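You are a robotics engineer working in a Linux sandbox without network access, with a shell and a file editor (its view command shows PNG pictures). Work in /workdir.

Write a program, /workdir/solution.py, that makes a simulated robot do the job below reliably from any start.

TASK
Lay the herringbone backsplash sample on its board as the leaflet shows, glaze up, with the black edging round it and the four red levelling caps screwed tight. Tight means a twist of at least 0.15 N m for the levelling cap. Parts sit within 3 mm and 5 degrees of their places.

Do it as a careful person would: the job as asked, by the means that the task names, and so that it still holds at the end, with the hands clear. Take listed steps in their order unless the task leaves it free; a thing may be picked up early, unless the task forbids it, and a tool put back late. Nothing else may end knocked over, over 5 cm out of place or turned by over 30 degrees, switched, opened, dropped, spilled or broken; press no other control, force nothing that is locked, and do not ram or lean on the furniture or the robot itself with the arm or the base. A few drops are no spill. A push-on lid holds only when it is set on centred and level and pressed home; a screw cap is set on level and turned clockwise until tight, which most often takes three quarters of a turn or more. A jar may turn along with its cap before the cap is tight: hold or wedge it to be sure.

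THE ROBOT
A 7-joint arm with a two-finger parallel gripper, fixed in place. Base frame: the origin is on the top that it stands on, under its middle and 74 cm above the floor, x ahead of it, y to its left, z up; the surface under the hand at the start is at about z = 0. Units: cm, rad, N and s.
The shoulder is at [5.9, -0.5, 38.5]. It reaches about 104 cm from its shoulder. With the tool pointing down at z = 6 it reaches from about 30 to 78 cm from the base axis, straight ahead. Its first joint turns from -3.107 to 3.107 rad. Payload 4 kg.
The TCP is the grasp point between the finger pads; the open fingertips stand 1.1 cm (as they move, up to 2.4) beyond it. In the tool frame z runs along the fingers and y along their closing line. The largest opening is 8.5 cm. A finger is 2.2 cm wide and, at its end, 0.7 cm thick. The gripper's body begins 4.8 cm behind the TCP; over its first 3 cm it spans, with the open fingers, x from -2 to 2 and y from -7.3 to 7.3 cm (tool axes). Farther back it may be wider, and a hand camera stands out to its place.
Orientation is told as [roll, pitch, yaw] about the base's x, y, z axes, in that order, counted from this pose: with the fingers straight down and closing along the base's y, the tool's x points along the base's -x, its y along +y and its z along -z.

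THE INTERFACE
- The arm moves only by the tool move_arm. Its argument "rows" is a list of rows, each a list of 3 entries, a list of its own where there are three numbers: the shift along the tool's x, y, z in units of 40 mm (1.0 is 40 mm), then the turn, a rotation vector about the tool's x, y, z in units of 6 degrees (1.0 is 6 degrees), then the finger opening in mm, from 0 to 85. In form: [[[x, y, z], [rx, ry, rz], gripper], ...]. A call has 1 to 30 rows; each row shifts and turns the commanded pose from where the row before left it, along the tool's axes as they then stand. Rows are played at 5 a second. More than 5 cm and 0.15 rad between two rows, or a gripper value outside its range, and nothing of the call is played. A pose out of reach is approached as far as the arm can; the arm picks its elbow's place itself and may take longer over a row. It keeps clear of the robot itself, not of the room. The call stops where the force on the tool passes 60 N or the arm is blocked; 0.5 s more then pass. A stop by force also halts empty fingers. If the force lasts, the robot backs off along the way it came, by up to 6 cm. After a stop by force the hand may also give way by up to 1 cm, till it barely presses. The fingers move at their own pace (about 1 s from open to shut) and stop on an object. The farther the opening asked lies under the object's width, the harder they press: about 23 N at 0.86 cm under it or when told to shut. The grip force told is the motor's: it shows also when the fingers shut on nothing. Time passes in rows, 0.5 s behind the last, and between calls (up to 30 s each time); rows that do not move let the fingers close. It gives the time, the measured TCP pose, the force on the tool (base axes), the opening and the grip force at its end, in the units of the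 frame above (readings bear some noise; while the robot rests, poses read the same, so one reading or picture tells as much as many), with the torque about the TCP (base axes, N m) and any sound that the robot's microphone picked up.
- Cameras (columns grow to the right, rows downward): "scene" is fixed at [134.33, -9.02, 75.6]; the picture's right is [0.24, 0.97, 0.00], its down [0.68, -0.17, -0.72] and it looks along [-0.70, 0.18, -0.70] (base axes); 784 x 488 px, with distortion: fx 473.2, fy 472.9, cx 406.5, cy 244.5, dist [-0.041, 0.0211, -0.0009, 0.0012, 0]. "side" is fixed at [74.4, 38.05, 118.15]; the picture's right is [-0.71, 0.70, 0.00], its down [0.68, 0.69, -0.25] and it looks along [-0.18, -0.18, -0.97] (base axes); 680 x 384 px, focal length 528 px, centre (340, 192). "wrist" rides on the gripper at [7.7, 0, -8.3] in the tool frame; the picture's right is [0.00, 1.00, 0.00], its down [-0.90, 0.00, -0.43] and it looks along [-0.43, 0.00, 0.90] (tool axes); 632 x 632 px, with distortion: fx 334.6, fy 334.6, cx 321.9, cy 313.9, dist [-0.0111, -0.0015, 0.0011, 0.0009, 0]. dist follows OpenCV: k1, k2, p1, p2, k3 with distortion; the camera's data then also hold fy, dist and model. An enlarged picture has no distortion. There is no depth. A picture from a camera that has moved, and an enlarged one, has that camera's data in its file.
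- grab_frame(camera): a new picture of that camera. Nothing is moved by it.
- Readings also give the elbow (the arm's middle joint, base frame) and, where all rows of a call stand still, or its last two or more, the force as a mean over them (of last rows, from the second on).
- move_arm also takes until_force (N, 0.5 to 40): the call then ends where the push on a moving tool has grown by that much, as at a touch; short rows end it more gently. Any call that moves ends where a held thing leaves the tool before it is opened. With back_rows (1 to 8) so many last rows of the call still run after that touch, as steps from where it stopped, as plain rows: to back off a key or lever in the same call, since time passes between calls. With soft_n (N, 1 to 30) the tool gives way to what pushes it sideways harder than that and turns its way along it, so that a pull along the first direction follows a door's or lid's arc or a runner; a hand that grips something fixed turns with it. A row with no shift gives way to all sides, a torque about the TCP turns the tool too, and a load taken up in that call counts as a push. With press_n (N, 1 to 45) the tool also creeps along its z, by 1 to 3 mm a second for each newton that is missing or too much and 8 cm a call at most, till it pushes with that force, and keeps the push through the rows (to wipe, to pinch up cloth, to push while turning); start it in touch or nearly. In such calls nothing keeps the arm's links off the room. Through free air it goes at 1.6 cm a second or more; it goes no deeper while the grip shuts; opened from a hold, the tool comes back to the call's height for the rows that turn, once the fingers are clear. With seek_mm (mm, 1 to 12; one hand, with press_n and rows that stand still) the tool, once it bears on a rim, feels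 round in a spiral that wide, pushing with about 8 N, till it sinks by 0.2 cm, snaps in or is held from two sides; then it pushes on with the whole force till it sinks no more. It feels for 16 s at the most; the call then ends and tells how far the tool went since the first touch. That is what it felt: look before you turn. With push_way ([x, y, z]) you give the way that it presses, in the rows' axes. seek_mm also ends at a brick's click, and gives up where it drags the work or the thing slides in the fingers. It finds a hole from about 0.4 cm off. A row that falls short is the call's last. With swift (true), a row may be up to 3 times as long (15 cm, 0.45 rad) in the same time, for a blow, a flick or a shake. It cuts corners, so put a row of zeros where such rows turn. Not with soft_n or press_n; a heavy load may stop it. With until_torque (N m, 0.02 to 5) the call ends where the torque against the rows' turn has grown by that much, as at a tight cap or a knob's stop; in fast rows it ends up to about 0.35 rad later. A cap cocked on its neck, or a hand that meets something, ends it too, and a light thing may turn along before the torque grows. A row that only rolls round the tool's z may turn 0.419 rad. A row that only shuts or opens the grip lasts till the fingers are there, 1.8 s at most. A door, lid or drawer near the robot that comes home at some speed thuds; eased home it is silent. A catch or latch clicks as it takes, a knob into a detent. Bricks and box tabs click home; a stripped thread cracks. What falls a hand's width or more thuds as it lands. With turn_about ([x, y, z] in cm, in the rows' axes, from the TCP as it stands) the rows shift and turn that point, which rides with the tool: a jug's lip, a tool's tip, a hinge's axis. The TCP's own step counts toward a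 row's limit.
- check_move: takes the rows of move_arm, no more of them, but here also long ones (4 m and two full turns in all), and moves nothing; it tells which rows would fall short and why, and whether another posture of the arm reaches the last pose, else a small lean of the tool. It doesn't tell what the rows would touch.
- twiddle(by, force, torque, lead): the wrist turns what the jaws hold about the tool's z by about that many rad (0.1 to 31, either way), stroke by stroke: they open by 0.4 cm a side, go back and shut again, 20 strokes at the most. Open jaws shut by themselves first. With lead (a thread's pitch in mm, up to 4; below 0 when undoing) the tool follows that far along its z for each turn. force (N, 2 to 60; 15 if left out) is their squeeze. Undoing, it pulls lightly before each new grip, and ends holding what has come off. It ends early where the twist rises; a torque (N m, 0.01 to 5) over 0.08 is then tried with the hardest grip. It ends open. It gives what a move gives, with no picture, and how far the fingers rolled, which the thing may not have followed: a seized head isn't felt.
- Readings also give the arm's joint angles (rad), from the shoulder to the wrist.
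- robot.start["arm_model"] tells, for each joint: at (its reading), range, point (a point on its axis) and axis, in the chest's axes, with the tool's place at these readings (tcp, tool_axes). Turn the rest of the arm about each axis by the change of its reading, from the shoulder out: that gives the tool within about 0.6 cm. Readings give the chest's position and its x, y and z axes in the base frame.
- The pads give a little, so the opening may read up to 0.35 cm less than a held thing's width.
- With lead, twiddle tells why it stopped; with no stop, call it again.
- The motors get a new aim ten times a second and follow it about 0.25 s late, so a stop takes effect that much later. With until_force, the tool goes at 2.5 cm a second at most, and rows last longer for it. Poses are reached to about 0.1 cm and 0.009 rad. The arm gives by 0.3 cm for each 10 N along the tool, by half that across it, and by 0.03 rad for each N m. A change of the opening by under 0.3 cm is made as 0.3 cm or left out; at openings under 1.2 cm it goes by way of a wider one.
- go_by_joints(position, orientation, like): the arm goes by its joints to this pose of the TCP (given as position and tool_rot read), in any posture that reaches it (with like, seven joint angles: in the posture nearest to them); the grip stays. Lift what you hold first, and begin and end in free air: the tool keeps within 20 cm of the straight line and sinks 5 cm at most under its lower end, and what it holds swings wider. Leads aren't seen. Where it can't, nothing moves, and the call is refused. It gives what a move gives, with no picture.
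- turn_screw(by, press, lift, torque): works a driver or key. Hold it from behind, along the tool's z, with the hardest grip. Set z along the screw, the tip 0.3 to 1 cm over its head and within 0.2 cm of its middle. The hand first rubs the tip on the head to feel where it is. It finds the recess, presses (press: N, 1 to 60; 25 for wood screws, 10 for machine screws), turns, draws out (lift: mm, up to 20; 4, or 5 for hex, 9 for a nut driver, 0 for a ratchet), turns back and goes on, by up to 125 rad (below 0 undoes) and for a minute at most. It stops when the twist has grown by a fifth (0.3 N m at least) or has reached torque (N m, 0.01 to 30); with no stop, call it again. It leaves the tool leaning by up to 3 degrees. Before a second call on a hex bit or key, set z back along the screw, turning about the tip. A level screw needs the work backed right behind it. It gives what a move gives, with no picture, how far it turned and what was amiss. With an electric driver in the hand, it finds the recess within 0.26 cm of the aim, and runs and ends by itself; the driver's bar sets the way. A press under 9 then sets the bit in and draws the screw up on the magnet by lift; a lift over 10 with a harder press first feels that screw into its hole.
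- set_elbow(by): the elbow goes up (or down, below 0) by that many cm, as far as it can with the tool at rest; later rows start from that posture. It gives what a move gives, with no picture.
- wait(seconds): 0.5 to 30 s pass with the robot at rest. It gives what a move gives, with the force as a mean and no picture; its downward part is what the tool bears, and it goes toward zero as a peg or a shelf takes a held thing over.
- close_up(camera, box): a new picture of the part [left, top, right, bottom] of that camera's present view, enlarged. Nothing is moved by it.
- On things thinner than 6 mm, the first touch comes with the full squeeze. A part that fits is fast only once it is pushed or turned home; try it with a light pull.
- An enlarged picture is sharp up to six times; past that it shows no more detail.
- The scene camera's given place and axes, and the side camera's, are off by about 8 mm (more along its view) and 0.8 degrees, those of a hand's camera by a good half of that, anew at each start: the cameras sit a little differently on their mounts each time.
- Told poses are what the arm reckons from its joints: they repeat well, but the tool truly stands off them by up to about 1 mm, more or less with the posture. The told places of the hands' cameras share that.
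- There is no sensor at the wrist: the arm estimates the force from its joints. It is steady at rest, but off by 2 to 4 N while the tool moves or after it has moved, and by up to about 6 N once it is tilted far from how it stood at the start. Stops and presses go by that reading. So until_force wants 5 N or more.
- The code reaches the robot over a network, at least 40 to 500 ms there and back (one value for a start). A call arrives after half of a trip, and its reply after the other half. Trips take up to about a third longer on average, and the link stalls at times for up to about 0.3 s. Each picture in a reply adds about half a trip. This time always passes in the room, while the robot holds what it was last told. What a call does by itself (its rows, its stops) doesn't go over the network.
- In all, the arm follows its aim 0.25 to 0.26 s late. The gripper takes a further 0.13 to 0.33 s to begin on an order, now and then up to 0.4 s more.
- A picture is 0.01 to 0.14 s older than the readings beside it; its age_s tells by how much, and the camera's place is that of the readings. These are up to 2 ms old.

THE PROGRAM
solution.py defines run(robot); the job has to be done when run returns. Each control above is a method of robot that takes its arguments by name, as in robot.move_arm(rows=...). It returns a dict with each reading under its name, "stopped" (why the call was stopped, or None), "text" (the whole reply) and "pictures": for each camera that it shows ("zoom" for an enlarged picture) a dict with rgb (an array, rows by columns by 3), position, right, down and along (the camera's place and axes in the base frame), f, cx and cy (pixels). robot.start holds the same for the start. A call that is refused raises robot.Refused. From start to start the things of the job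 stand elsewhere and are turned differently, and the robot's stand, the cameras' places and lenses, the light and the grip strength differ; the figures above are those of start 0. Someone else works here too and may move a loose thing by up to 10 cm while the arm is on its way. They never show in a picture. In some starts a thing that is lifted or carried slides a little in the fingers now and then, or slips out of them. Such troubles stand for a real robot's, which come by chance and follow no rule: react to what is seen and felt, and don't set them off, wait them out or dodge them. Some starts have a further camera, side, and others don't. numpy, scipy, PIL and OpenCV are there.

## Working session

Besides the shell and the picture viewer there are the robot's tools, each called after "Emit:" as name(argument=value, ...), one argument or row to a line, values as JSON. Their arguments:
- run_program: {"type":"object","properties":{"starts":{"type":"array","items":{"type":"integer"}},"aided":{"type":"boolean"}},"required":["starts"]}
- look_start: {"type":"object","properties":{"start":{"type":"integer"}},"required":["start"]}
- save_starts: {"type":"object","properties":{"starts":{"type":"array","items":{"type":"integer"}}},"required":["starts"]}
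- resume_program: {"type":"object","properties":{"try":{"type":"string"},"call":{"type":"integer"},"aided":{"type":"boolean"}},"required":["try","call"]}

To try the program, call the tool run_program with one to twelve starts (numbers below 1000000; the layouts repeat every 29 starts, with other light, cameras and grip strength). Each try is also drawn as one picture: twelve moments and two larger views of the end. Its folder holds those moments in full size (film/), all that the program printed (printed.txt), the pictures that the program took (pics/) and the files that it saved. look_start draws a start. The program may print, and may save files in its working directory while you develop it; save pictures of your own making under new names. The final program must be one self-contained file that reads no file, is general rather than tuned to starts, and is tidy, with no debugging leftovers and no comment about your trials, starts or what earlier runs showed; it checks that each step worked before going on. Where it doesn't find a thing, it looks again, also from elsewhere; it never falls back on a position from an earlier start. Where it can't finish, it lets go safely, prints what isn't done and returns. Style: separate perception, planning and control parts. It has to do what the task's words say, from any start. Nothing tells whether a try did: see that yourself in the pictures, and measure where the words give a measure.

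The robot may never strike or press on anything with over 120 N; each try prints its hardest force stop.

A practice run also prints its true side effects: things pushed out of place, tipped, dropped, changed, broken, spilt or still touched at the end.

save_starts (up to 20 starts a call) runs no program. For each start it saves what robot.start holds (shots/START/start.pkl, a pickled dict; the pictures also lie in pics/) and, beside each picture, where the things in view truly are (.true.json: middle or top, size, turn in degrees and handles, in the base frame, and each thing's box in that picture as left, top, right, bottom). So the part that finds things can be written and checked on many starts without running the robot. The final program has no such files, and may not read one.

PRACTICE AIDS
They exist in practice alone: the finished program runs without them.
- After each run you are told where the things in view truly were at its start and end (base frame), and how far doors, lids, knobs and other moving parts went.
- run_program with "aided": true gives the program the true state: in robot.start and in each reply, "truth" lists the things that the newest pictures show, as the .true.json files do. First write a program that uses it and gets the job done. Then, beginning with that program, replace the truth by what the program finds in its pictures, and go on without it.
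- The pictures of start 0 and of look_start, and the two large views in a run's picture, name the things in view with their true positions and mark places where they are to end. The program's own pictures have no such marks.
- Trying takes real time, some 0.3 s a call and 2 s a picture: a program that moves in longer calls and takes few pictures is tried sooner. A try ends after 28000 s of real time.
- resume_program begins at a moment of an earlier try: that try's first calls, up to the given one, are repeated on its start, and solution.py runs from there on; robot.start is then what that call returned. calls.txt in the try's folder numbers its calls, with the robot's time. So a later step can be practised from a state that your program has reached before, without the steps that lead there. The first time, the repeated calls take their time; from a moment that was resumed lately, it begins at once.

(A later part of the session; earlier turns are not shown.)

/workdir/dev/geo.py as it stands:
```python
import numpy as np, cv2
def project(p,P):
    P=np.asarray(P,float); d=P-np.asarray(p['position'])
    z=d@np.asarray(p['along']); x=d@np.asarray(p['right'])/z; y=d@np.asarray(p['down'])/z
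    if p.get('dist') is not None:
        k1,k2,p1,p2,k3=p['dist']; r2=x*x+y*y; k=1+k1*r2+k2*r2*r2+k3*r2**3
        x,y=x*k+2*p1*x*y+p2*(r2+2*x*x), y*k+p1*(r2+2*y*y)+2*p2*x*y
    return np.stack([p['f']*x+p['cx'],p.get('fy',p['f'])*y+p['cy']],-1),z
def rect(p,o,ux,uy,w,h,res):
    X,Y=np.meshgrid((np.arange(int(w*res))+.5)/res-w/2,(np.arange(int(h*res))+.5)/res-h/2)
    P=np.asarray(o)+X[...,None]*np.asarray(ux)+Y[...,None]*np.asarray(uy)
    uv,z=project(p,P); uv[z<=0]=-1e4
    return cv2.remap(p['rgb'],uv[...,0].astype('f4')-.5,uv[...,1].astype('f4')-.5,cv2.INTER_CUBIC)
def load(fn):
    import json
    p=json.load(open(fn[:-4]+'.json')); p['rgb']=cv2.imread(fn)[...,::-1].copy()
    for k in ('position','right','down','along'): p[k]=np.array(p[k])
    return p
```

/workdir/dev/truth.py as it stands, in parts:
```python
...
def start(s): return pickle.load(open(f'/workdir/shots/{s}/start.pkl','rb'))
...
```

```bash
cd /workdir; sed -n 330,570p src/b_perception.py; cat dev/shim.py; cat dev/build.py; cat dev/lib.py; cat dev/t5.py; cat dev/extra.py
```

```text
            scores = [plan.shifted(ends, sign * kind.length / 2, 0) for sign in (-1, 1)]
            scores += [plan.shifted(sides, x, sign * kind.width / 2) for x in (-stretch, stretch) for sign in (-1, 1)]
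            found += plan.peaks((np.min(scores, axis=0) + np.mean(scores, axis=0)) / 2, 0.55, angle)
    parts = []
    for size, found in candidates.items():
        for _, frame in best_apart(found, 3, 3)[:24]:
            frame = Frame.level(*frame.origin[:2], base, frame.angle)
            colour = tile_colour(view, size, frame)
            if colour:
                kind = next(k for k in TILES if k.colour == colour and k.length == size.length)
                fit = fit_resting(view, kind, frame, 0.7)
                if fit.support > 0.6 and fit.sighted > 0.7:
                    parts.append(Part(kind, fit.frame, fit.support))
    return parts


def find_edgings(view, base=0.0):
    """Edgings, found as dark lines of the right length with bare ends."""
    plan = Plan(view, base + 0.8, 3)
    light = np.ascontiguousarray(plan.shades[..., 0], np.float32)
    usual = cv2.morphologyEx(cv2.morphologyEx(light, cv2.MORPH_CLOSE, plan.disc(5)), cv2.MORPH_OPEN, plan.disc(9))
    dark = (np.clip((usual - light - 0.25) / 0.4, 0, 1) * plan.seen).astype(np.float32)
    bare = ((1 - dark) * plan.seen).astype(np.float32)
    candidates = {LONG_EDGING: [], SHORT_EDGING: []}
    for angle in np.radians(np.arange(0, 180, 2)):
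        turned, free = plan.turned(dark, angle), plan.mean(plan.turned(bare, angle), 0.9, 0.9)
        line = plan.mean(cv2.dilate(turned, np.ones((3, 1))), 3, 0)
        for kind, found in candidates.items():
            half = kind.length / 2
            weakest = np.min([plan.shifted(line, x, 0) for x in np.linspace(1.7 - half, half - 1.7, 7)], axis=0)
            ends = np.minimum(plan.shifted(free, half + 1.5, 0), plan.shifted(free, -half - 1.5, 0))
            found += plan.peaks(np.minimum(weakest, ends) * (0.5 + plan.mean(turned, kind.length, 1.4) / 2),
                                0.45, angle)
    parts = []
    for kind, found in candidates.items():
        for _, frame in best_apart(found, kind.length, 3.6)[:8]:
            frame = Frame.level(*frame.origin[:2], base, frame.angle)
            fit = fit_part(view, kind, frame, (1.6, 0.9, 0, 0, 0, 0.04))
            face, ground = face_and_ground(view, kind, fit.frame)
            if fit.support > 0.55 and fit.sighted > 0.7 and face is not None and is_grey(ground):
                parts.append(Part(kind, fit.frame, fit.support))
    return parts


def find_caps(view, base=0.0):
    """Caps, found as red patches of the right size; the score tells how well they match an upright one."""
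    plan = Plan(view, base + 1.3, 4)
    red = (plan.shades[..., 1] < -0.5) & (plan.shades[..., 2] < -0.85 * plan.shades[..., 1]) & plan.seen
    count, _, stats, middles = cv2.connectedComponentsWithStats(red.astype(np.uint8))
    parts = []
    for (_, _, width, height, area), middle in zip(stats[1:count], middles[1:count]):
        if 5.5 < area / plan.scale ** 2 < 26 and max(width, height) < 8 * plan.scale:
            fit = fit_resting(view, CAP, Frame.level(*plan.point(*middle)[:2], base), 0.9)
            fit = fit_resting(view, CAP, fit.frame, 0.2)
            if fit.sighted > 0.7 and fit.support > 0.2:
                parts.append(Part(CAP, fit.frame, fit.support))
    return parts


FINDERS = {"tile": find_tiles, "edging": find_edgings, "cap": find_caps}


def overlaps(one, other):
    margin = 0.8 if one.kind.shape == other.kind.shape == "edging" else 0.0
    return min(part_distance(one, other.frame.origin), part_distance(other, one.frame.origin)) < margin


def find_parts(views, board, shapes=FINDERS):
    """The parts that lie on the table round the board."""
    sightings = [part for shape in shapes for view in views for part in FINDERS[shape](view)]
    return merge_sightings([part for part in sightings if 0.5 < board_distance(board, part.frame.origin) < 65])


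def merge_sightings(sightings):
    """One part for each group of sightings at the same spot; those seen often and well score highest."""
    groups = []
    for part in sorted(sightings, key=lambda p: -p.score - 0.01 * p.kind.length):
        group = next((g for g in groups if g[0].kind.shape == part.kind.shape and overlaps(g[0], part)), None)
        if group is None:
            groups.append([part])
        else:
            group.append(part)
    parts = []
    for group in groups:
        sizes = [[p for p in group if p.kind.length == length] for length in {p.kind.length for p in group}]
        alike = max(sizes, key=lambda same: sum(p.score for p in same) * same[0].kind.length)
        kind = next((p.kind for p in alike if p.kind.colour == "green"), alike[0].kind)
        parts.append(Part(kind, alike[0].frame, sum(p.score for p in alike)))
    return parts


# --------------------------------------------------------------------------- board, leaflet and table

def find_board(views):
    """The board's frame from its wooden rim, with the way round told by the spacers; or None."""
    best = None
    for view in views:
        plan = Plan(view, RIM_TOP, 2)
        warmth = np.ascontiguousarray(plan.shades[..., 2] - plan.shades[..., 1], np.float32)
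        warmth = cv2.morphologyEx(warmth, cv2.MORPH_TOPHAT, plan.disc(3))
        warmth = (np.clip(warmth / 0.25, 0, 1) * plan.seen).astype(np.float32)
        x, y = RIM_INSIDE + RIM_WIDTH / 2
        candidates = []
        for angle in np.radians(np.arange(0, 180, 3)):
            turned = plan.turned(warmth, angle)
            long = plan.mean(cv2.dilate(turned, np.ones((3, 1))), 2 * x, 0)
            short = plan.mean(cv2.dilate(turned, np.ones((1, 3))), 0, 2 * y)
            strips = [plan.shifted(long, 0, sign * y) for sign in (-1, 1)]
            strips += [plan.shifted(short, sign * x, 0) for sign in (-1, 1)]
            score = (np.min(strips, axis=0) + np.mean(strips, axis=0)) / 2 - plan.mean(turned, 2 * x - 3, 2 * y - 3)
            candidates += plan.peaks(score, 0.35, angle)
        for _, middle in best_apart(candidates, 10, 10)[:3]:
            fit = fit_board(view, middle * Frame.level(*-RIM_MIDDLE), 1.2)
            if fit.support > 0.6 and fit.sighted > 0.6:
                other = fit.frame * Frame.level(*2 * RIM_MIDDLE, 0, np.pi)
                yellow = [np.mean(shades(view.sample(b(SPACERS))[0])[:, 2]) for b in (fit.frame, other)]
                score = fit.support * fit.sighted + abs(yellow[0] - yellow[1])
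                if best is None or score > best[0]:
                    best = score, (fit.frame, other)[int(np.argmax(yellow))]


def spacer_pixels(view, board):
    """The middles of the yellow patches on the bare board."""
    bed, seen = view.sample(board(SPACERS + [1.5, 1.5, BED - SPACER_HEIGHT]))
    if seen.sum() < 4:
        return np.zeros((0, 2))
    r, g, b = np.moveaxis((view.rgb + 3) / (np.median(bed[seen], axis=0) + 3), -1, 0)
    yellow = ((r - b) > 0.4 * (r + b)) & (g > 0.55 * r) & (r > 0.2)
    count, labels, stats, middles = cv2.connectedComponentsWithStats(yellow.astype(np.uint8))
    cut = set(labels[cv2.erode(view.open, np.ones((5, 5)), borderValue=0) == 0])
    scale = view.focal[0] / view.camera.origin[2]
    return np.array([middles[i] for i in range(1, count)
                     if i not in cut and 0.15 < stats[i, cv2.CC_STAT_AREA] / scale ** 2 < 3]).reshape(-1, 2)


def calibrate(views, board):
    """The wrist camera's mounting error and the board's frame, from the spacers in several views.

    Also gives the number of spacers that agree with the result.
    """
    def residuals(values, pairs):
        frame = board * Frame.level(values[6], values[7], 0, values[8])
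        misses = [values[:6] / [0.5, 0.5, 0.5, 0.01, 0.01, 0.01] * 0.02]
        for view, (spacers, pixels) in zip(views, pairs):
            drawn, depth = view.project(frame(spacers), view.told.nudged(values[:6]))
            misses.append(((drawn - pixels) * depth[:, None] / view.focal * np.minimum(1, 20 / depth[:, None])).ravel())
        return np.concatenate(misses)

    def match(values, tolerance):
        frame, pairs = board * Frame.level(values[6], values[7], 0, values[8]), []
        for view, pixels in zip(views, patches):
            drawn, depth = view.project(frame(SPACERS), view.told.nudged(values[:6]))
            pixels = np.vstack([pixels, [[1e5, 1e5]]])
            gaps = np.linalg.norm(drawn[:, None] - pixels, axis=2) * depth[:, None] / view.focal[0]
            near = gaps.min(axis=1) < tolerance
            pairs.append((SPACERS[near], pixels[gaps.argmin(axis=1)[near]]))
        return pairs

    patches, values = [spacer_pixels(view, board) for view in views], np.zeros(9)
    for tolerance, noise in ((1.9, 0.2), (0.8, 0.05), (0.25, 0.03)):
        values = least_squares(residuals, values, args=(match(values, tolerance),), loss="soft_l1", f_scale=noise).x
    agreeing = sum(len(spacers) for spacers, _ in match(values, 0.1))
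    return values[:6], board * Frame.level(values[6], values[7], 0, values[8]), agreeing


def find_leaflet(views, board):
    """The leaflet's frame, by matching the coarse look of its print in the views; or None."""
    across, up = np.meshgrid(np.arange(-20.25, 21, 1.5), np.arange(0.75, 29.5, 1.5))
    ink = sum(darkness * np.clip((w / 2 - np.abs(across - x)) / 1.5 + 0.5, 0, 1)
              * np.clip((h / 2 - np.abs(up - y)) / 1.5 + 0.5, 0, 1) for x, y, w, h, darkness in SHEET_PRINT).ravel()
    sheet = np.stack([-up * np.sin(SHEET_LEAN), across, 0.2 + up * np.cos(SHEET_LEAN)], axis=-1).reshape(-1, 3)

    def likeness(poses, stride):
        c, s = np.cos(poses[:, 2:]), np.sin(poses[:, 2:])
        x, y, z = sheet[::stride].T
        points = np.stack([poses[:, :1] + c * x - s * y, poses[:, 1:2] + s * x + c * y, z + 0 * c], axis=-1)
        total = np.zeros(len(poses))
        for view in views:
            colours, seen = view.sample(points, blur=view.focal[0] * 0.006)
            count = seen.sum(axis=1, keepdims=True) + 1e-6
            light, paper = [(v - (v * seen).sum(axis=1, keepdims=True) / count) * seen
                            for v in (colours.mean(axis=2), -ink[None, ::stride])]
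            norm = np.sqrt(((light ** 2).sum(axis=1) + 100 * count[:, 0]) * (paper ** 2).sum(axis=1)) + 1e-6
            total += np.maximum((light * paper).sum(axis=1) / norm, 0) ** 2 * seen.mean(axis=1)
        return total

    steps = np.arange(-45, 46, 2.0)
    poses = np.array([(*(board.origin[:2] + (x, y)), np.arctan2(-y, -x) + turn) for x in steps for y in steps
                      if 12 < np.hypot(x, y) < 46 for turn in np.radians(np.arange(-50, 51, 10))])
    scores = np.concatenate([likeness(chunk, 3) for chunk in np.array_split(poses, 8)])
    poses = poses[np.argsort(-scores)[:12]]
    around = np.array(list(itertools.product((-1, 0, 1), repeat=3))) * [1, 1, 0.08]
    for size in (1.0, 1.0, 0.5, 0.5, 0.25, 0.25):
        tried = poses[:, None] + around * size
        scores = likeness(tried.reshape(-1, 3), 1).reshape(len(poses), -1)
        poses = tried[np.arange(len(poses)), scores.argmax(axis=1)]
    x, y, angle = poses[np.argmax(scores.max(axis=1))]
    return Frame.level(x, y, 0, angle) if scores.max() > 0.2 else None


class Table:
    """Where the table top was seen bare or under a part, and where other things stand on it."""

    def __init__(self, views, board, leaflet, parts):
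        plans = [Plan(view, 0, 2, board.origin, 85) for view in views]
        self.plan, points = plans[0], plans[0].points
        gaps = np.min([board_distance(board, points)] + [part_distance(p, points) for p in parts], axis=0)
        beside, top = (gaps > 1.0) & (gaps < 2.5), gaps < 1.0
        for plan in plans:
            if (beside & plan.seen).sum() < 200:
                continue
            off = plan.shades - np.median(plan.shades[beside & plan.seen], axis=0)
            rough = cv2.morphologyEx(off.astype(np.float32), cv2.MORPH_GRADIENT, np.ones((3, 3))).max(axis=2)
            plain = (plan.seen & (rough < 0.12) & (np.abs(off[..., 1:]).max(axis=2) < 0.1)
                     & (off[..., 0] > -0.45) & (off[..., 0] < 0.25))
            plain = cv2.morphologyEx(plain.astype(np.uint8), cv2.MORPH_OPEN, np.ones((3, 3)))
            count, labels = cv2.connectedComponents(plain, connectivity=4)
            touching = np.bincount(labels[beside], minlength=count) > 40
            top |= touching[labels] & (labels > 0)
        top = cv2.morphologyEx(top.astype(np.uint8), cv2.MORPH_CLOSE, self.plan.disc(3))
        whole = cv2.fillConvexPoly(np.zeros_like(top), cv2.convexHull(cv2.findNonZero(top)), 1)
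        stand = rectangle_distance(leaflet * Frame.level(-STAND_DEPTH / 2, 0), STAND_DEPTH, SHEET_WIDTH, points)
        clutter = cv2.morphologyEx((whole - top) * (stand > 6), cv2.MORPH_OPEN, self.plan.disc(2.5))
        self.inset = cv2.distanceTransform(top, cv2.DIST_L2, 3) / self.plan.scale
        self.from_clutter = np.minimum(cv2.distanceTransform(1 - clutter, cv2.DIST_L2, 3) / self.plan.scale, 50)

    def _read(self, image, points):
        index = np.rint((np.asarray(points)[..., :2] - self.plan.centre) * self.plan.scale) + self.plan.half
        index = np.clip(index.astype(int), 0, 2 * self.plan.half)
        return image[index[..., 1], index[..., 0]]

    def room(self, points):
        """How far the points are inside the known table top."""
        return self._read(self.inset, points)

    def clutter_distance(self, points):
        return self._read(self.from_clutter, points)


# ---- dev shim
import time as _t, os as _os, pickle as _pk, sys as _sys
_log=open('log.txt','w'); _n=[0]; _depth=[0]; _truth=[None]
def _f(v):
    if isinstance(v,Frame):
        if v.axes[2,2]<0:
            c=coordinates(v); return '<%.2f %.2f %.2f h%.2f p%.2f r%.2f>'%tuple(c)
        return '(%.2f %.2f %.2f|%.1f%s)'%(*v.origin,np.degrees(v.angle),' lean%.3f'%v.lean if v.lean>.002 else '')
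    if isinstance(v,Part): return v.kind.name+_f(v.frame)
    if isinstance(v,Kind): return v.name
    if isinstance(v,Fit): return 'Fit%s s%.2f/%.2f'%(_f(v.frame),v.support,v.sighted)
    if isinstance(v,Move): return '%s %s hold%s o%.1f -> %s c%.1f'%('SLIDE' if v.track else 'LAY' if v.place else 'SHIFT',_f(v.part),_f(v.hold),v.opening,_f(v.goal),v.cost)
    if isinstance(v,View): return 'view%s'%getattr(v,'n','')
    if isinstance(v,(float,np.floating)): return '%.3f'%v
    if isinstance(v,np.ndarray): return str(v.round(3).tolist()) if v.size<10 else 'arr'
    if isinstance(v,(list,tuple)): return '['+', '.join(map(_f,v))+']' if len(v)<8 else '[%d]'%len(v)
    if isinstance(v,(Job,Arm,Planner)): return ''
    return str(v)[:150]
def _say(*a): print(' '*_depth[0]+' '.join(a),file=_log,flush=True)
def _wrap(owner,name,args=True,enter=True,only=None):
    g=globals(); fn=g[name] if owner is None else getattr(owner,name)
    def w(*a,**k):
        if only and _sys._getframe(1).f_code.co_name not in only: return fn(*a,**k)
        txt=name+' '+(' '.join(map(_f,a)) if args else '')
        if enter: _say('>',txt)
        _depth[0]+=1; t=_t.process_time()
        try: r=fn(*a,**k)
        except Hindered as e:
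            _depth[0]-=1; _say('!',name,str(e)[:200]); raise
        _depth[0]-=1; t=_t.process_time()-t
        if r is not None or not enter: _say('=',name if enter else txt,'->',_f(r),'[%.1fs]'%t if t>1 else '')
        return r
    if owner is None: g[name]=w
    else: setattr(owner,name,w)
_do0=Arm._do
def _do(self,control,**k):
    _n[0]+=1; r=_do0(self,control,**k)
    if 'truth' in r and r.get('pictures'):
        tr=r['truth']; tr=tr['things'] if isinstance(tr,dict) else tr
        near=[t for t in tr if np.linalg.norm(np.array(t['centre'][:2])-self.pose.origin[:2])<9]
        _say('  truth',*['%s %s y%s t%s;'%(t['name'],t['centre'],t['yaw'],t.get('tilt')) for t in near])
    if control=='grab_frame': _say('#%d pic %s w%.2f'%(_n[0],k['camera'],self.width))
    else: _say('#%d'%_n[0],control[:5],'t%.0f'%r['time'],_f(self.pose),'F%s'%r['contact_force'],'M%.2f w%.2f'%(r['moment'][2],r['gripper_width']),'q3 %.2f q7 %.2f'%(r['joint angles'][2],r['joint angles'][6]),(r.get('stopped') or '')[:110],str(r.get('sound') or r.get('sounds') or ''))
    if control!='grab_frame' and (control!='move_arm' or r.get('stopped')): print('#%d'%_n[0],r['text'],file=_texts,flush=True)
    return r
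Arm._do=_do; _texts=open('texts.txt','w')
_look0=Arm.look
def _look(self):
    v=_look0(self); v.n=_n[0]; return v
Arm.look=_look
for _m in [m for m in vars(Job) if m[0]!='_' and m not in ('wanted','travel','look_at','look_at_part')]: _wrap(Job,_m,args=_m not in ('take_stock','calibrate'))
_wrap(Planner,'next_move',args=False,enter=False); _wrap(Arm,'try_twist',enter=False)
for _m in ('find_board','find_leaflet','calibrate'): _wrap(None,_m,args=False,enter=False)
_jobs=[m for m in vars(Job) if m!='update']
for _m in ('fit_part','fit_board','fit_resting'): _wrap(None,_m,enter=False,only=_jobs)
_ts=Job.take_stock
def _take(self,views):
    _ts(self,views)
    for p in self.scene.loose: _say('   ',_f(p),'%.2f'%p.score)
    _pk.dump(dict(board=vars(self.scene.board),leaflet=vars(self.scene.leaflet),loose=[(p.kind.name,vars(p.frame)) for p in self.scene.loose],error=self.arm.camera_error,views=[v.n for v in views]),open('stock%d.pkl'%_n[0],'wb'))
Job.take_stock=_take
_up=Job.update
def _update(self,view):
    before={p:(p.kind,p.frame) for p in self.scene.loose}; _up(self,view)
    for p in self.scene.loose:
        if p not in before: _say('   new',_f(p),'%.2f'%p.score)
        elif np.linalg.norm(p.frame.origin-before[p][1].origin)>.3 or p.kind is not before[p][0]: _say('   moved',_f(before[p][1]),_f(p))
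    for p in before:
        if p not in self.scene.loose: _say('   gone',_f(p))
Job.update=_update
if _os.path.exists('/workdir/dev/extra.py'): exec(open('/workdir/dev/extra.py').read())
"""python3 dev/build.py [final] -> solution.py"""
import sys,glob
src='\n\n'.join(open(f).read().rstrip('\n')+'\n' for f in sorted(glob.glob('/workdir/src/*.py')))
if 'final' not in sys.argv:
    import os
    src+='\n\n'+open('/workdir/dev/shim.py').read()
open('/workdir/solution.py','w').write(src)
print(len(src.splitlines()),'lines')
import glob,sys,time
sys.path.insert(0,'/workdir/dev')
for _f in sorted(glob.glob('/workdir/src/*.py')): exec(compile(open(_f).read(),_f,'exec'))
import geo,truth
NAMES={'white tile':WHITE,'green tile':GREEN,'white half tile':WHITE_HALF,'green half tile':GREEN_HALF,'long black edging':LONG_EDGING,'short black edging':SHORT_EDGING}
def true_parts(s):
    out=[]
    for t in truth.things(s%29):
        if t['name'] in NAMES: out.append(Part(NAMES[t['name']],Frame.level(*t['centre'][:2],0,np.radians(t['yaw']))))
    return out
def true_board(s):
    t=[t for t in truth.things(s%29) if 'board' in t['name']][0]
    return Frame.level(*t['centre'][:2],0,np.radians(t['yaw']))*Frame.level(*-RIM_MIDDLE)
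def hand_view(p,opening=8.5):
    v=View(p)
    mount=Frame(np.column_stack([[0,1,0],[-.9029,0,-.4298],[-.4298,0,.9029]]),np.array([7.7,0,-8.35]))
    v.tool=v.told*mount.inverse()
    return v.without(*[v.tool(s) for s in hand_solids(opening)])
def fs(f): return '(%.2f %.2f %.2f | %.1f)'%(*f.origin,np.degrees(f.angle))
import pickle,re,os
def run_views(run):
    """n -> View (calibrated, hand masked) for the wrist pictures of a run"""
    d=f'/workdir/runs/{run}'; st=sorted(glob.glob(d+'/stock*.pkl')); err=pickle.load(open(st[0],'rb'))['error'] if st else np.zeros(6)
    calls=[(int(m[1]),float(m[2])) for m in re.finditer(r'#(\d+) pic wrist w([\d.]+)',open(d+'/log.txt').read())]
    files=[f for f in sorted(glob.glob(d+'/pics/*_wrist.png'),key=lambda f:int(os.path.basename(f).split('_')[0])) if not os.path.basename(f).startswith('000')]
    class Lazy(dict):
        def __missing__(self,n):
            i=[c[0] for c in calls].index(n); v=hand_view(geo.load(files[i]),calls[i][1]); v.camera=v.told.nudged(err); v.n=n; return v
    L=Lazy(); L.ns=[c[0] for c in calls]; L.widths=dict(calls); assert len(files)==len(calls),(len(files),len(calls)); return L
def stock(run):
    s=pickle.load(open(sorted(glob.glob(f'/workdir/runs/{run}/stock*.pkl'),key=lambda f:int(re.findall(r'\d+',f)[-1]))[0],'rb'))
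    K={k.name:k for k in (*TILES,LONG_EDGING,SHORT_EDGING,CAP)}
    return Frame(**s['board']),Frame(**s['leaflet']),[Part(K[n],Frame(**f)) for n,f in s['loose']],s
def draw_fit(view,kind,frame,size=300,pad=1.2):
    eye=frame.local(view.camera.origin); P=cap_outline(eye) if kind is CAP else box_outline(kind,eye)
    c=view.project(frame(part_corners(kind,pad)))[0]; lo,hi=c.min(0),c.max(0); z=size/(hi-lo).max()
    M=np.array([[z,0,-lo[0]*z],[0,z,-lo[1]*z]]); im=view.rgb*(0.6+0.4*(view.open[...,None]>0))
    im=cv2.warpAffine(im.astype(np.uint8)[...,::-1].copy(),M,(size,size),flags=cv2.INTER_CUBIC)
    for pts,_ in P:
        for u in view.project(frame(pts[[0,3,6]]))[0]: cv2.circle(im,tuple(np.rint((u-lo)*z).astype(int).tolist()),1,(255,0,255),-1)
    return im
from lib import *
import pickle
L=pickle.load(open('leafs.pkl','rb'))
def scene_of(s):
    st=truth.start(s); b=true_board(s); l=L[s][2]; l=Frame.level(l[0],l[1],0,l[2])
    T=true_parts(s)
    for p in T:
        if p.kind.shape=='edging': p.frame=p.frame*Frame.level(0,0,0,QUARTER)
    caps=[]; views=[]
    for c in ('side','scene'):
        v=View(st['pictures'][c]).without(stand_corners(l)); views.append(v)
        S=[p for p in find_tiles(v)]; d=[min((q.frame.origin-p.frame.origin for q in T),key=np.linalg.norm) for p in S]
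        d=np.median([x for x in d if np.linalg.norm(x)<3.5] or [np.zeros(3)],axis=0)
        for p in find_caps(v):
            p.frame=Frame.level(*(p.frame.origin+d))
            if board_distance(b,p.frame.origin)<50 and all(np.linalg.norm(p.frame.origin-q.frame.origin)>3.5 for q in caps): caps.append(p)
    sc=Scene(b,l,None,T+caps[:4]); sc.table=Table(views,b,l,sc.loose); sc.table.from_clutter[:]=50
    return st,sc
def simulate(s,st,sc):
    pl=Planner(Linkage(st),sc); log=[]; t0=time.time(); mount=Frame(np.column_stack([[0,1,0],[-.9029,0,-.4298],[-.4298,0,.9029]]),np.array([7.7,0,-8.35]))
    at=None
    for place in PLACES:
        for k in range(8):
            parts=[p for p in sc.loose if p.kind is place.kind]
            if not parts: log.append('?'); break
            m=pl.next_move(place,parts)
            if m is None: log.append('FAIL(%s %s)'%(place.kind.name,[fs(p.frame) for p in parts])); break
            vp=pl.viewpoint(m.part.frame(UP*m.part.kind.height),max(20,1.2*m.part.kind.length),m.first_pose,mount)
            if vp is None: log.append('NOVIEW')
            else:
                if at is not None and pl.route(at,vp,6) is None: log.append('NOROUTE0')
                if pl.route(vp,raised(m.first_pose,5),8.5) is None: log.append('NOROUTE1')
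            if m.track: log.append('S%.0f'%np.linalg.norm(m.goal.origin-m.part.frame.origin)+('b' if m.part.kind is not place.kind else '')); m.part.frame=m.goal; at=raised(m.track[-1],4); continue
            h=squared(m.hold); at=raised(m.goal*h,5.1-m.goal.origin[2])
            w=pl.route(raised(m.first_pose,5.1),at,m.part.kind.grip_width,(m.part.kind,h.inverse()))
            tag='NOROUTE2' if w is None else '' if len(w)==1 else '^' if max(p.origin[2] for p in w)>at.origin[2]+4 else '~'
            m.part.frame=m.goal
            c=coordinates(m.hold)
            if m.place: sc.loose.remove(m.part); sc.laid[place]=m.part; log.append('.'+tag+('p' if abs(c[4])+abs(c[5])>.01 else '')); break
            log.append('M(%s %.2f)'%(m.part.kind.name,c[4])+tag)
    print(s,' '.join(log),'%.0fs'%(time.time()-t0),flush=True)
if __name__=='__main__':
    for s in map(int,sys.argv[1:]): simulate(s,*scene_of(s))cat: dev/extra.py: No such file or directory
```

```bash
cd /workdir; ls runs/013_start0 runs/013_start0/*/ | head -50; cat solution.py | head -60; tail -5 runs/013_start0/printed.txt; grep -n "twiddle\|twidd" runs/012_start0/log.txt; grep -n -A12 "^#44[0-3]" runs/012_start0/texts.txt | head -80
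```

```text
runs/013_start0:
calls.txt
film
film.png
log.txt
printed.txt
solution.py

runs/013_start0/film/:
00_0s.png
01_40s.png
02_89s.png
03_129s.png
04_183s.png
05_256s.png
06_354s.png
07_488s.png
08_671s.png
09_786s.png
10_958s.png
11_1077s.png
import numpy as np
def run(robot):
    out=open('log.txt','w')
    def mv(a,g): return robot.move_arm(rows=[[[0,0,0],[0,0,a/np.radians(6)],g]])
    def rd(tag):
        r=robot.wait(seconds=1.0); r2=robot.wait(seconds=2.0)
        print(tag,'yaw',r['tool_rot'][2],'z',r['position'][2],'Mz',r['moment'][2],r2['moment'][2],'w',r['gripper_width'],[l for l in (r['text']+r2['text']).split('\n') if 'sound' in l or 'hear' in l],file=out,flush=True)
    rd('open'); mv(0,11); rd('grip')
    for i in range(22):
        r=mv(.01 if i<10 else .03,11); rd('step%d %s'%(i,[l for l in r['text'].split('\n') if 'sound' in l or 'hear' in l or 'stopped' in l]))
        if i in (3,7):
            mv(0,40); rd('open'); mv(0,11); rd('grip')
    mv(0,40); rd('open')
907:   #441 twidd t855 <56.16 8.25 6.32 h-2.81 p-0.01 r0.00> F[0.3, 0.0, -0.2] M-0.03 w4.06 q3 0.67 q7 -2.28  
908:   #442 twidd t909 <56.12 8.26 6.21 h-0.52 p0.01 r0.01> F[-1.2, -0.7, -1.2] M0.05 w4.06 q3 0.13 q7 -0.52 the twist at the wrist rose to the torque asked for 
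423:#440 time: 805.2
424-position: [56.07, 8.15, 6.52]
425-tool_rot: [0.002, 0.002, -2.803]
426-contact_force: [0.8, 2.1, -2.9]
427-moment: [-0.47, -0.02, -0.01]
428-gripper_width: 2.69
429-gripper_force: 22.6
430-joint angles: [0.103, 0.929, -0.093, 1.639, 0.138, 0.578, 0.066]
431-elbow: [39.5, 2.89, 63.69]
432-joints allow a turn about the tool's z of: [4.014, -3.665]
433-chest position: [-0.02, 0.0, 38.48]
434-chest axes: [[1.0, 0.0, -0.0001], [0.0, 1.0, 0.0], [0.0001, 0.0, 1.0]]
435-stopped in row 8: the force on the tool changed by as much as was asked; the commanded pose now lies on the row's line, as far along as the tool got
436:#441 time: 855.3
437-position: [56.11, 8.17, 6.32]
438-tool_rot: [-0.003, -0.012, 0.328]
439-contact_force: [0.3, 0.0, -0.2]
440-mean force: [0.2, -0.01, -0.35]
441-moment: [-0.21, 0.05, -0.03]
442-gripper_width: 4.06
443-gripper_force: 0.1
444-joint angles: [0.562, 1.019, 0.668, 1.672, -0.873, 0.759, -2.278]
445-elbow: [36.87, 18.61, 60.2]
446-chest position: [-0.02, 0.0, 38.48]
447-chest axes: [[1.0, 0.0, 0.0], [0.0, 1.0, 0.0], [0.0, 0.0, 1.0]]
448-fingers rolled: 12.566
--
450:#442 time: 908.6
451-position: [56.07, 8.18, 6.21]
452-tool_rot: [-0.01, 0.012, 2.618]
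453-contact_force: [-1.2, -0.7, -1.2]
454-mean force: [-1.06, -0.93, -1.36]
455-moment: [-0.11, -0.09, 0.05]
456-gripper_width: 4.06
457-gripper_force: 0.1
458-joint angles: [0.239, 0.925, 0.129, 1.663, -0.197, 0.552, -0.518]
459-elbow: [38.8, 7.4, 63.7]
460-chest position: [-0.02, 0.0, 38.48]
461-chest axes: [[1.0, 0.0, 0.0], [0.0, 1.0, 0.0], [0.0, 0.0, 1.0]]
462-fingers rolled: 7.924
```

```bash
cd /workdir; sed -n 448,540p runs/012_start0/texts.txt; sed -n 900,925p runs/012_start0/log.txt; tail -30 runs/013_start0/calls.txt | head -12; cat runs/013_start0/printed.txt | tail -20
```

```text
fingers rolled: 12.566
strokes: 5
#442 time: 908.6
position: [56.07, 8.18, 6.21]
tool_rot: [-0.01, 0.012, 2.618]
contact_force: [-1.2, -0.7, -1.2]
mean force: [-1.06, -0.93, -1.36]
moment: [-0.11, -0.09, 0.05]
gripper_width: 4.06
gripper_force: 0.1
joint angles: [0.239, 0.925, 0.129, 1.663, -0.197, 0.552, -0.518]
elbow: [38.8, 7.4, 63.7]
chest position: [-0.02, 0.0, 38.48]
chest axes: [[1.0, 0.0, 0.0], [0.0, 1.0, 0.0], [0.0, 0.0, 1.0]]
fingers rolled: 7.924
strokes: 5
stopped: the twist at the wrist rose to the torque asked for
#444 time: 911.6
position: [56.08, 8.18, 6.21]
tool_rot: [-0.009, 0.014, 2.602]
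contact_force: [-2.0, 0.3, 1.5]
moment: [-0.42, -0.21, -0.14]
gripper_width: 2.69
gripper_force: 22.8
joint angles: [0.244, 0.925, 0.134, 1.662, -0.202, 0.552, -0.531]
elbow: [38.8, 7.6, 63.69]
joints allow a turn about the tool's z of: [3.316, -4.712]
chest position: [-0.02, 0.0, 38.48]
chest axes: [[1.0, 0.0, 0.0], [0.0, 1.0, 0.0], [0.0, 0.0, 1.0]]
stopped in row 3: the torque grew by the amount asked; the commanded pose is now the measured one
#445 time: 913.1
position: [56.08, 8.18, 6.21]
tool_rot: [-0.009, 0.014, 2.606]
contact_force: [-1.3, 0.3, 0.3]
mean force: [-1.82, -0.01, 0.85]
moment: [-0.4, -0.23, 0.17]
gripper_width: 2.69
gripper_force: 22.5
joint angles: [0.244, 0.925, 0.134, 1.662, -0.201, 0.552, -0.529]
elbow: [38.8, 7.6, 63.69]
chest position: [-0.02, 0.0, 38.48]
chest axes: [[1.0, 0.0, 0.0], [0.0, 1.0, 0.0], [0.0, 0.0, 1.0]]
#447 time: 915.9
position: [56.08, 8.18, 6.21]
tool_rot: [-0.007, 0.014, 2.606]
contact_force: [-2.1, 0.1, 0.4]
mean force: [-1.99, 0.01, 0.45]
moment: [-0.24, -0.37, 0.05]
gripper_width: 4.0
gripper_force: 0.0
joint angles: [0.244, 0.925, 0.134, 1.662, -0.201, 0.553, -0.529]
elbow: [38.8, 7.6, 63.69]
chest position: [-0.02, 0.0, 38.48]
chest axes: [[1.0, 0.0, 0.0], [0.0, 1.0, 0.0], [0.0, 0.0, 1.0]]
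#454 time: 925.2
position: [56.15, 8.15, 7.48]
tool_rot: [0.003, 0.002, 2.604]
contact_force: [-1.0, -0.5, 1.5]
moment: [-0.13, 0.15, -0.25]
gripper_width: 2.69
gripper_force: 22.6
joint angles: [0.251, 0.908, 0.147, 1.642, -0.195, 0.606, -0.538]
elbow: [38.3, 7.69, 64.28]
joints allow a turn about the tool's z of: [3.142, -4.538]
chest position: [-0.02, 0.0, 38.48]
chest axes: [[1.0, 0.0, 0.0], [0.0, 1.0, 0.0], [0.0, 0.0, 1.0]]
stopped in row 2: the force on the tool changed by as much as was asked; the commanded pose now lies on the row's line, as far along as the tool got
#457 time: 929.5
position: [51.05, 27.55, 12.51]
tool_rot: [-0.002, 0.006, -3.058]
contact_force: [-0.2, 0.4, -0.7]
moment: [-0.16, -0.04, 0.01]
gripper_width: 0.0
gripper_force: 18.2
joint angles: [0.567, 0.84, 0.035, 1.557, -0.037, 0.742, -0.433]
elbow: [32.7, 16.42, 66.59]
joints allow a turn about the tool's z of: [3.316, -4.363]
chest position: [-0.02, 0.0, 38.48]
chest axes: [[1.0, 0.0001, 0.0], [-0.0001, 1.0, 0.0], [0.0, 0.0, 1.0]]
stopped in row 6: the held thing left the tool; the commanded pose is now the measured one
#467 time: 944.8
position: [49.17, 44.89, 4.94]
tool_rot: [0.005, 0.004, -2.625]
contact_force: [-2.0, 0.1, 1.2]
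moment: [-0.1, -0.11, 0.06]
gripper_width: 3.97
gripper_force: 0.4
joint angles: [0.784, 1.14, -0.047, 1.133, 0.063, 0.867, -0.328]
elbow: [33.4, 26.59, 56.12]
joints allow a turn about the tool's z of: [3.316, -3.84]
chest position: [-0.02, 0.0, 38.48]
chest axes: [[1.0, 0.0, 0.0], [0.0, 1.0, 0.0], [0.0, 0.0, 1.0]]
stopped in row 12: the force on the tool changed by as much as was asked; the commanded pose now lies on the row's line, as far along as the tool got
  > hold_in  view438 levelling cap <0.00 0.00 3.32 h0.52 p-0.00 r0.00>
   = fit_part view438 levelling cap (56.33 8.24 5.18|-10.6 lean0.006) [0.300, 0.030, 0.020, 0.002, 0.004, 0.003] [0] -> Fit(56.45 8.24 5.17|-10.6 lean0.006) s1.00/0.45 
   = fit_part view438 levelling cap (56.33 8.24 5.18|-10.6 lean0.006) [1.500, 0.100, 0.400, 0.020, 0.200, 0.020] [0, 2, 4] -> Fit(56.39 8.27 5.14|-10.6 lean0.031) s1.00/0.45 
  = hold_in -> <-0.12 -0.03 3.33 h-5.76 p0.00 r-0.00> 
  #439 move_ t803 <56.10 8.30 8.20 h0.34 p0.00 r0.00> F[-0.5, 0.1, -0.2] M-0.01 w2.69 q3 -0.10 q7 0.07  
  > screw  LAY levelling cap(43.39 37.28 -0.00|0.0) hold<0.00 0.00 3.32 h0.52 p-0.00 r0.00> o4.0 -> (56.24 8.28 2.60|-10.7) c0.4 <56.11 8.28 5.93 h0.34 p0.00 r-0.00>
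   #440 move_ t805 <56.12 8.23 6.52 h0.34 p0.00 r-0.00> F[0.8, 2.1, -2.9] M-0.01 w2.69 q3 -0.09 q7 0.07 stopped in row 8: the force on the tool changed by as much as was asked; the commanded pose now lies on the ro 
   #441 twidd t855 <56.16 8.25 6.32 h-2.81 p-0.01 r0.00> F[0.3, 0.0, -0.2] M-0.03 w4.06 q3 0.67 q7 -2.28  
   #442 twidd t909 <56.12 8.26 6.21 h-0.52 p0.01 r0.01> F[-1.2, -0.7, -1.2] M0.05 w4.06 q3 0.13 q7 -0.52 the twist at the wrist rose to the torque asked for 
    #443 move_ t910 <56.12 8.26 6.21 h-0.52 p0.01 r0.01> F[-0.7, -0.6, -0.6] M0.15 w2.69 q3 0.13 q7 -0.52  
    #444 move_ t912 <56.13 8.26 6.21 h-0.54 p0.01 r0.01> F[-2.0, 0.3, 1.5] M-0.14 w2.69 q3 0.13 q7 -0.53 stopped in row 3: the torque grew by the amount asked; the commanded pose is now the measured one 
    #445 wait t913 <56.13 8.26 6.21 h-0.54 p0.01 r0.01> F[-1.3, 0.3, 0.3] M0.17 w2.69 q3 0.13 q7 -0.53  
    #446 move_ t914 <56.12 8.26 6.21 h-0.54 p0.01 r0.01> F[-2.1, 0.0, 0.4] M0.06 w4.00 q3 0.13 q7 -0.53  
    #447 wait t916 <56.13 8.26 6.21 h-0.54 p0.01 r0.01> F[-2.1, 0.1, 0.4] M0.05 w4.00 q3 0.13 q7 -0.53  
   = try_twist  -> [0.120, 0.014] 
  > seat  levelling cap(56.24 8.28 2.60|-10.7) levelling cap at (-8.1, 5.4) on the board
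   #448 move_ t917 <56.11 8.25 7.52 h-0.54 p0.01 r0.01> F[-0.5, 1.0, -0.9] M-0.18 w4.00 q3 0.14 q7 -0.53  
   #449 move_ t918 <54.71 9.17 16.16 h-0.54 p0.01 r0.00> F[0.3, 1.1, -0.4] M0.00 w4.00 q3 0.18 q7 -0.58  
   #450 move_ t920 <54.63 9.17 16.13 h-0.54 p0.01 r0.00> F[-0.4, 1.5, -0.2] M-0.01 w8.51 q3 0.18 q7 -0.58  
     truth tile sample board [52.9, 16.9, 2.1] y139.0 t0; white tile [61.7, 10.5, 2.1] y-131.0 t0; white tile [54.1, 10.0, 2.1] y-131.0 t0; white half tile [48.3, 11.4, 2.1] y-40.0 t0; green half tile [56.5, 4.4, 2.1] y140.0 t0; long black edging [45.9, 8.7, 2.7] y-131.0 t1;
   #451 pic wrist w8.51
   = fit_board view451 (53.61 17.66 -0.00|139.3) 0.200 -> Fit(53.54 17.68 -0.00|139.3) s1.00/0.97 
   = fit_resting view451 levelling cap (56.24 8.28 2.60|-10.7) 0.600 -> Fit(56.14 8.29 2.60|-10.7) s1.00/1.00 
   > rise_of  levelling cap(56.14 8.29 2.60|-10.7) levelling cap at (-8.1, 5.4) on the board -0.540
    #452 move_ t922 <56.26 8.23 7.49 h-0.54 p0.00 r-0.00> F[-0.4, -0.5, 0.6] M0.00 w8.51 q3 0.15 q7 -0.54  
    #453 move_ t924 <56.20 8.23 7.48 h-0.54 p0.00 r-0.00> F[-0.5, -0.5, 0.5] M0.33 w2.69 q3 0.15 q7 -0.54  
499 1020.0 s move_arm
500 1021.8 s wait
501 1024.6 s wait
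502 1025.7 s move_arm
503 1027.5 s wait
504 1030.2 s wait
505 1031.3 s move_arm
506 1033.1 s wait
507 1035.9 s wait
508 1037.0 s move_arm
509 1038.8 s wait
510 1041.6 s wait
```

View /workdir/runs/013_start0/film.png

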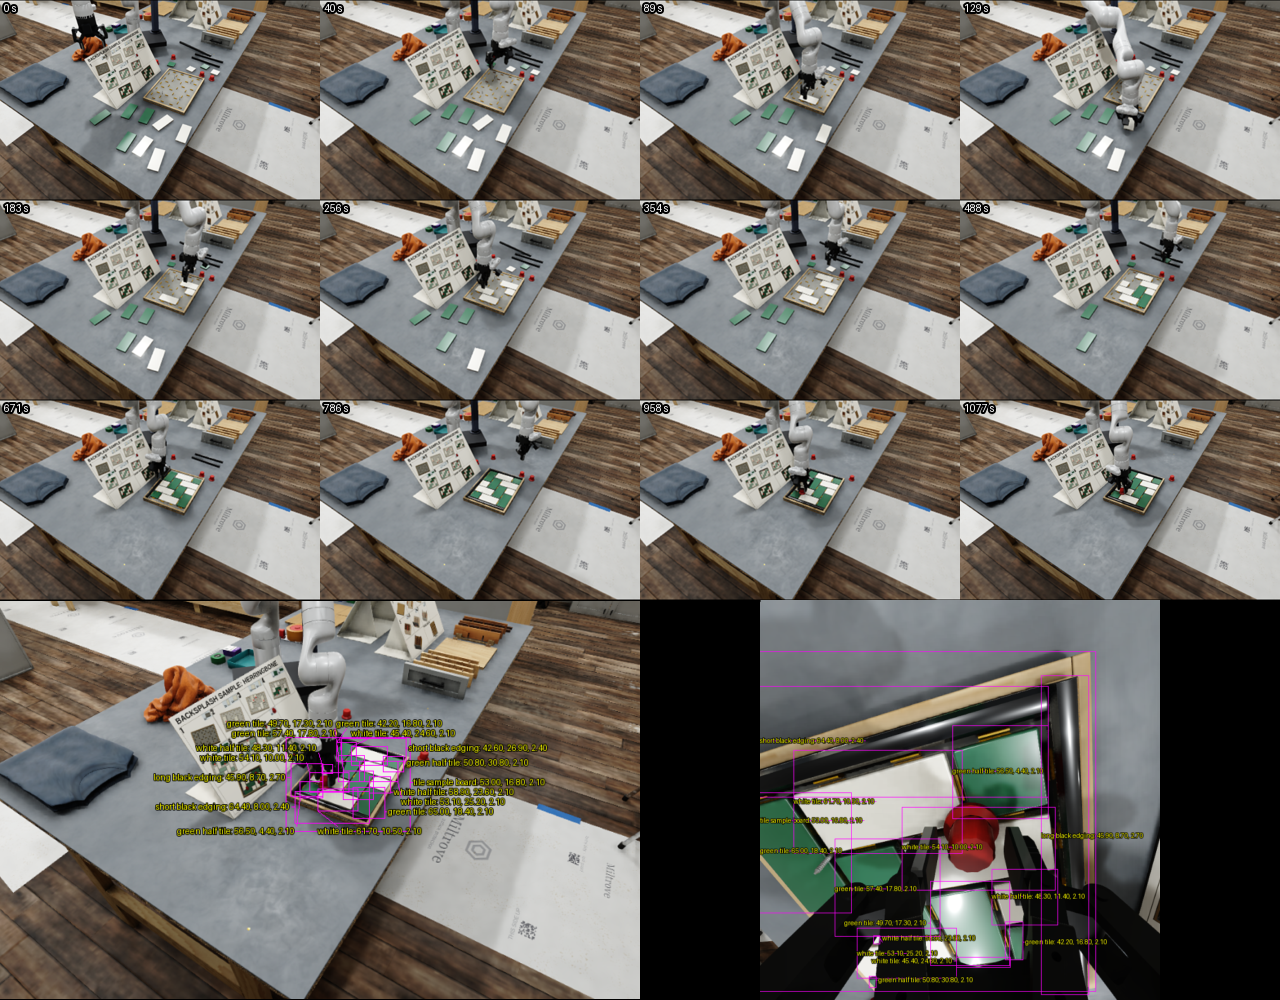

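```bash
cd /workdir; cat > solution.py <<'EOF'
import numpy as np
def run(robot):
    out=open('log.txt','w')
    def short(r): return ' | '.join(l for l in r['text'].split('\n') if not l.startswith(('chest','joint','elbow','contact','gripper_f')))
    def pic(): robot.grab_frame(camera='wrist')
    pic()
    print(list(robot.start.keys()),file=out)
    for t in (0.2,0.3,0.4,0.5,0.7,1.0,1.5):
        r=robot.twiddle(by=1.5,torque=t,lead=1.5)
        print(t,short(r),file=out,flush=True); pic()
    print(list(r.keys()),file=out)
    for t in (0.1,0.2,0.3,0.5):
        robot.move_arm(rows=[[[0,0,0],[0,0,0],11]])
        r=robot.move_arm(rows=[[[0,0,0],[0,0,-0.01/np.radians(6)],11]]*20,until_torque=t)
        print('undo',t,short(r),file=out,flush=True)
        robot.move_arm(rows=[[[0,0,0],[0,0,0],40]]); pic()
EOF
```

```text
(no output)
```

Emit:
resume_program(
  try="012_start0",
  call=442,
)

```text
start 0: the program ran to its end; ended at 1052 s after 31 calls; force stops 0; side effects: none; picture: runs/014_start0/film.png
truly, at the start (base frame, cm): tile sample board middle [53.0, 16.8, 2.1], turned 139.0 degrees; white half tile middle [42.7, 46.8, 0.5], turned -48.0 degrees; white tile middle [84.6, 12.1, 0.5], turned -37.0 degrees; white tile middle [94.7, -3.3, 0.5], turned -30.0 degrees; white tile middle [75.7, 4.0, 0.5], turned 119.0 degrees; white tile middle [86.8, -7.9, 0.5], turned 136.0 degrees; white half tile middle [35.4, 32.6, 0.5], turned -53.0 degrees; green tile middle [69.4, -3.2, 0.5], turned 145.0 degrees; green half tile middle [35.1, 42.9, 0.5], turned -54.0 degrees; green tile middle [82.7, -14.8, 0.5], turned 143.0 degrees; green tile middle [63.9, -11.5, 0.5], turned 145.0 degrees; green half tile middle [26.8, 21.4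, 0.5], turned 145.0 degrees; green tile middle [64.6, -26.6, 0.5], turned 125.0 degrees; short black edging middle [29.6, 45.3, 0.8], turned 132.0 degrees; short black edging middle [25.4, 49.6, 0.8], turned 135.0 degrees; long black edging middle [10.3, 44.3, 0.8], turned -58.0 degrees
truly, at the end (base frame, cm): tile sample board middle [52.9, 16.8, 2.1], turned 139.0 degrees; white half tile middle [58.9, 23.6, 2.1], turned -41.0 degrees; white tile middle [53.1, 25.2, 2.1], turned 50.0 degrees; white tile middle [45.4, 24.6, 2.1], turned 49.0 degrees; white tile middle [61.7, 10.5, 2.1], turned -131.0 degrees; white tile middle [54.1, 10.0, 2.1], turned -131.0 degrees; white half tile middle [48.3, 11.4, 2.1], turned -40.0 degrees; green tile middle [57.4, 17.8, 2.1], turned 139.0 degrees; green half tile middle [50.7, 30.8, 2.1], turned -41.0 degrees; green tile middle [42.2, 16.8, 2.1], turned 138.0 degrees; green tile middle [49.7, 17.3, 2.1], turned 140.0 degrees; green half tile middle [56.5, 4.4, 2.1], turned 140.0 degrees; green tile middle [64.9, 18.4, 2.1], turned 139.0 degrees; short black edging middle [64.4, 8.0, 2.4], turned 139.0 degrees; short black edging middle [42.5, 26.9, 2.4], turned 139.0 degrees; long black edging middle [45.9, 8.7, 2.7], turned -131.0 degrees
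```

```bash
cd /workdir; cat runs/014_start0/log.txt; ls runs/014_start0/pics | head -40
```

```text
['stopped', 'text', 'time', 'position', 'tool_rot', 'contact_force', 'mean force', 'moment', 'gripper_width', 'gripper_force', 'joint angles', 'elbow', 'chest position', 'chest axes', 'fingers rolled', 'strokes', 'pictures', 'arm_model']
0.2 time: 921.5 | position: [56.08, 8.17, 6.21] | tool_rot: [-0.005, 0.012, 2.607] | mean force: [-1.53, 1.45, -0.2] | moment: [-0.29, -0.24, -0.09] | gripper_width: 4.06 | fingers rolled: 0.0 | strokes: 2 | stopped: the twist at the wrist rose to the torque asked for
0.3 time: 936.9 | position: [56.08, 8.25, 6.21] | tool_rot: [-0.004, 0.009, 2.168] | mean force: [-0.23, 0.4, -0.06] | moment: [-0.19, 0.03, 0.01] | gripper_width: 4.06 | fingers rolled: 0.384 | strokes: 2 | stopped: the twist at the wrist rose to the torque asked for
0.4 time: 946.6 | position: [56.37, 8.55, 6.14] | tool_rot: [-0.007, 0.0, 0.668] | mean force: [0.14, -0.36, 0.15] | moment: [-0.12, 0.06, 0.1] | gripper_width: 4.0 | fingers rolled: 1.501 | strokes: 2
0.5 time: 969.3 | position: [56.11, 8.23, 6.16] | tool_rot: [-0.003, -0.005, 0.246] | mean force: [-2.39, 0.65, -0.05] | moment: [-0.16, -0.29, 0.02] | gripper_width: 4.03 | fingers rolled: 1.501 | strokes: 3
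0.7 time: 984.7 | position: [56.15, 8.15, 6.23] | tool_rot: [-0.004, -0.003, -0.199] | mean force: [-0.33, 0.24, -1.35] | moment: [-0.12, -0.1, -0.09] | gripper_width: 3.97 | fingers rolled: 1.501 | strokes: 2
1.0 time: 1007.8 | position: [56.07, 8.12, 6.27] | tool_rot: [-0.002, -0.005, 0.395] | mean force: [-0.79, 0.78, -0.15] | moment: [-0.13, 0.12, 0.02] | gripper_width: 4.06 | fingers rolled: 1.501 | strokes: 2
1.5 time: 1023.1 | position: [56.12, 8.19, 6.34] | tool_rot: [-0.003, -0.005, -0.059] | mean force: [0.13, 0.09, -1.05] | moment: [-0.12, -0.08, -0.01] | gripper_width: 4.0 | fingers rolled: 1.501 | strokes: 2
['stopped', 'text', 'time', 'position', 'tool_rot', 'contact_force', 'mean force', 'moment', 'gripper_width', 'gripper_force', 'joint angles', 'elbow', 'chest position', 'chest axes', 'fingers rolled', 'strokes', 'pictures']
undo 0.1 time: 1030.1 | position: [56.1, 8.17, 6.34] | tool_rot: [-0.002, -0.007, 0.138] | moment: [-0.09, 0.08, -0.13] | gripper_width: 2.69
undo 0.2 time: 1034.9 | position: [56.1, 8.17, 6.34] | tool_rot: [-0.002, -0.007, 0.155] | moment: [0.16, -0.2, 0.28] | gripper_width: 2.69 | stopped in row 3: the torque grew by the amount asked; the commanded pose is now the measured one
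undo 0.3 time: 1042.3 | position: [56.1, 8.17, 6.35] | tool_rot: [-0.002, -0.009, 0.234] | moment: [-0.25, 0.0, -0.03] | gripper_width: 2.62 | stopped in row 10: the torque grew by the amount asked; the commanded pose is now the measured one
undo 0.5 time: 1050.5 | position: [56.13, 8.17, 6.35] | tool_rot: [0.0, -0.012, 0.314] | moment: [0.23, 0.24, -0.4] | gripper_width: 2.59 | stopped in row 11: the torque grew by the amount asked; the commanded pose is now the measured one
498_wrist.json
498_wrist.png
500_wrist.json
500_wrist.png
502_wrist.json
502_wrist.png
504_wrist.json
504_wrist.png
507_wrist.json
507_wrist.png
509_wrist.json
509_wrist.png
511_wrist.json
511_wrist.png
514_wrist.json
514_wrist.png
518_wrist.json
518_wrist.png
522_wrist.json
522_wrist.png
526_wrist.json
526_wrist.png
530_wrist.json
530_wrist.png
```

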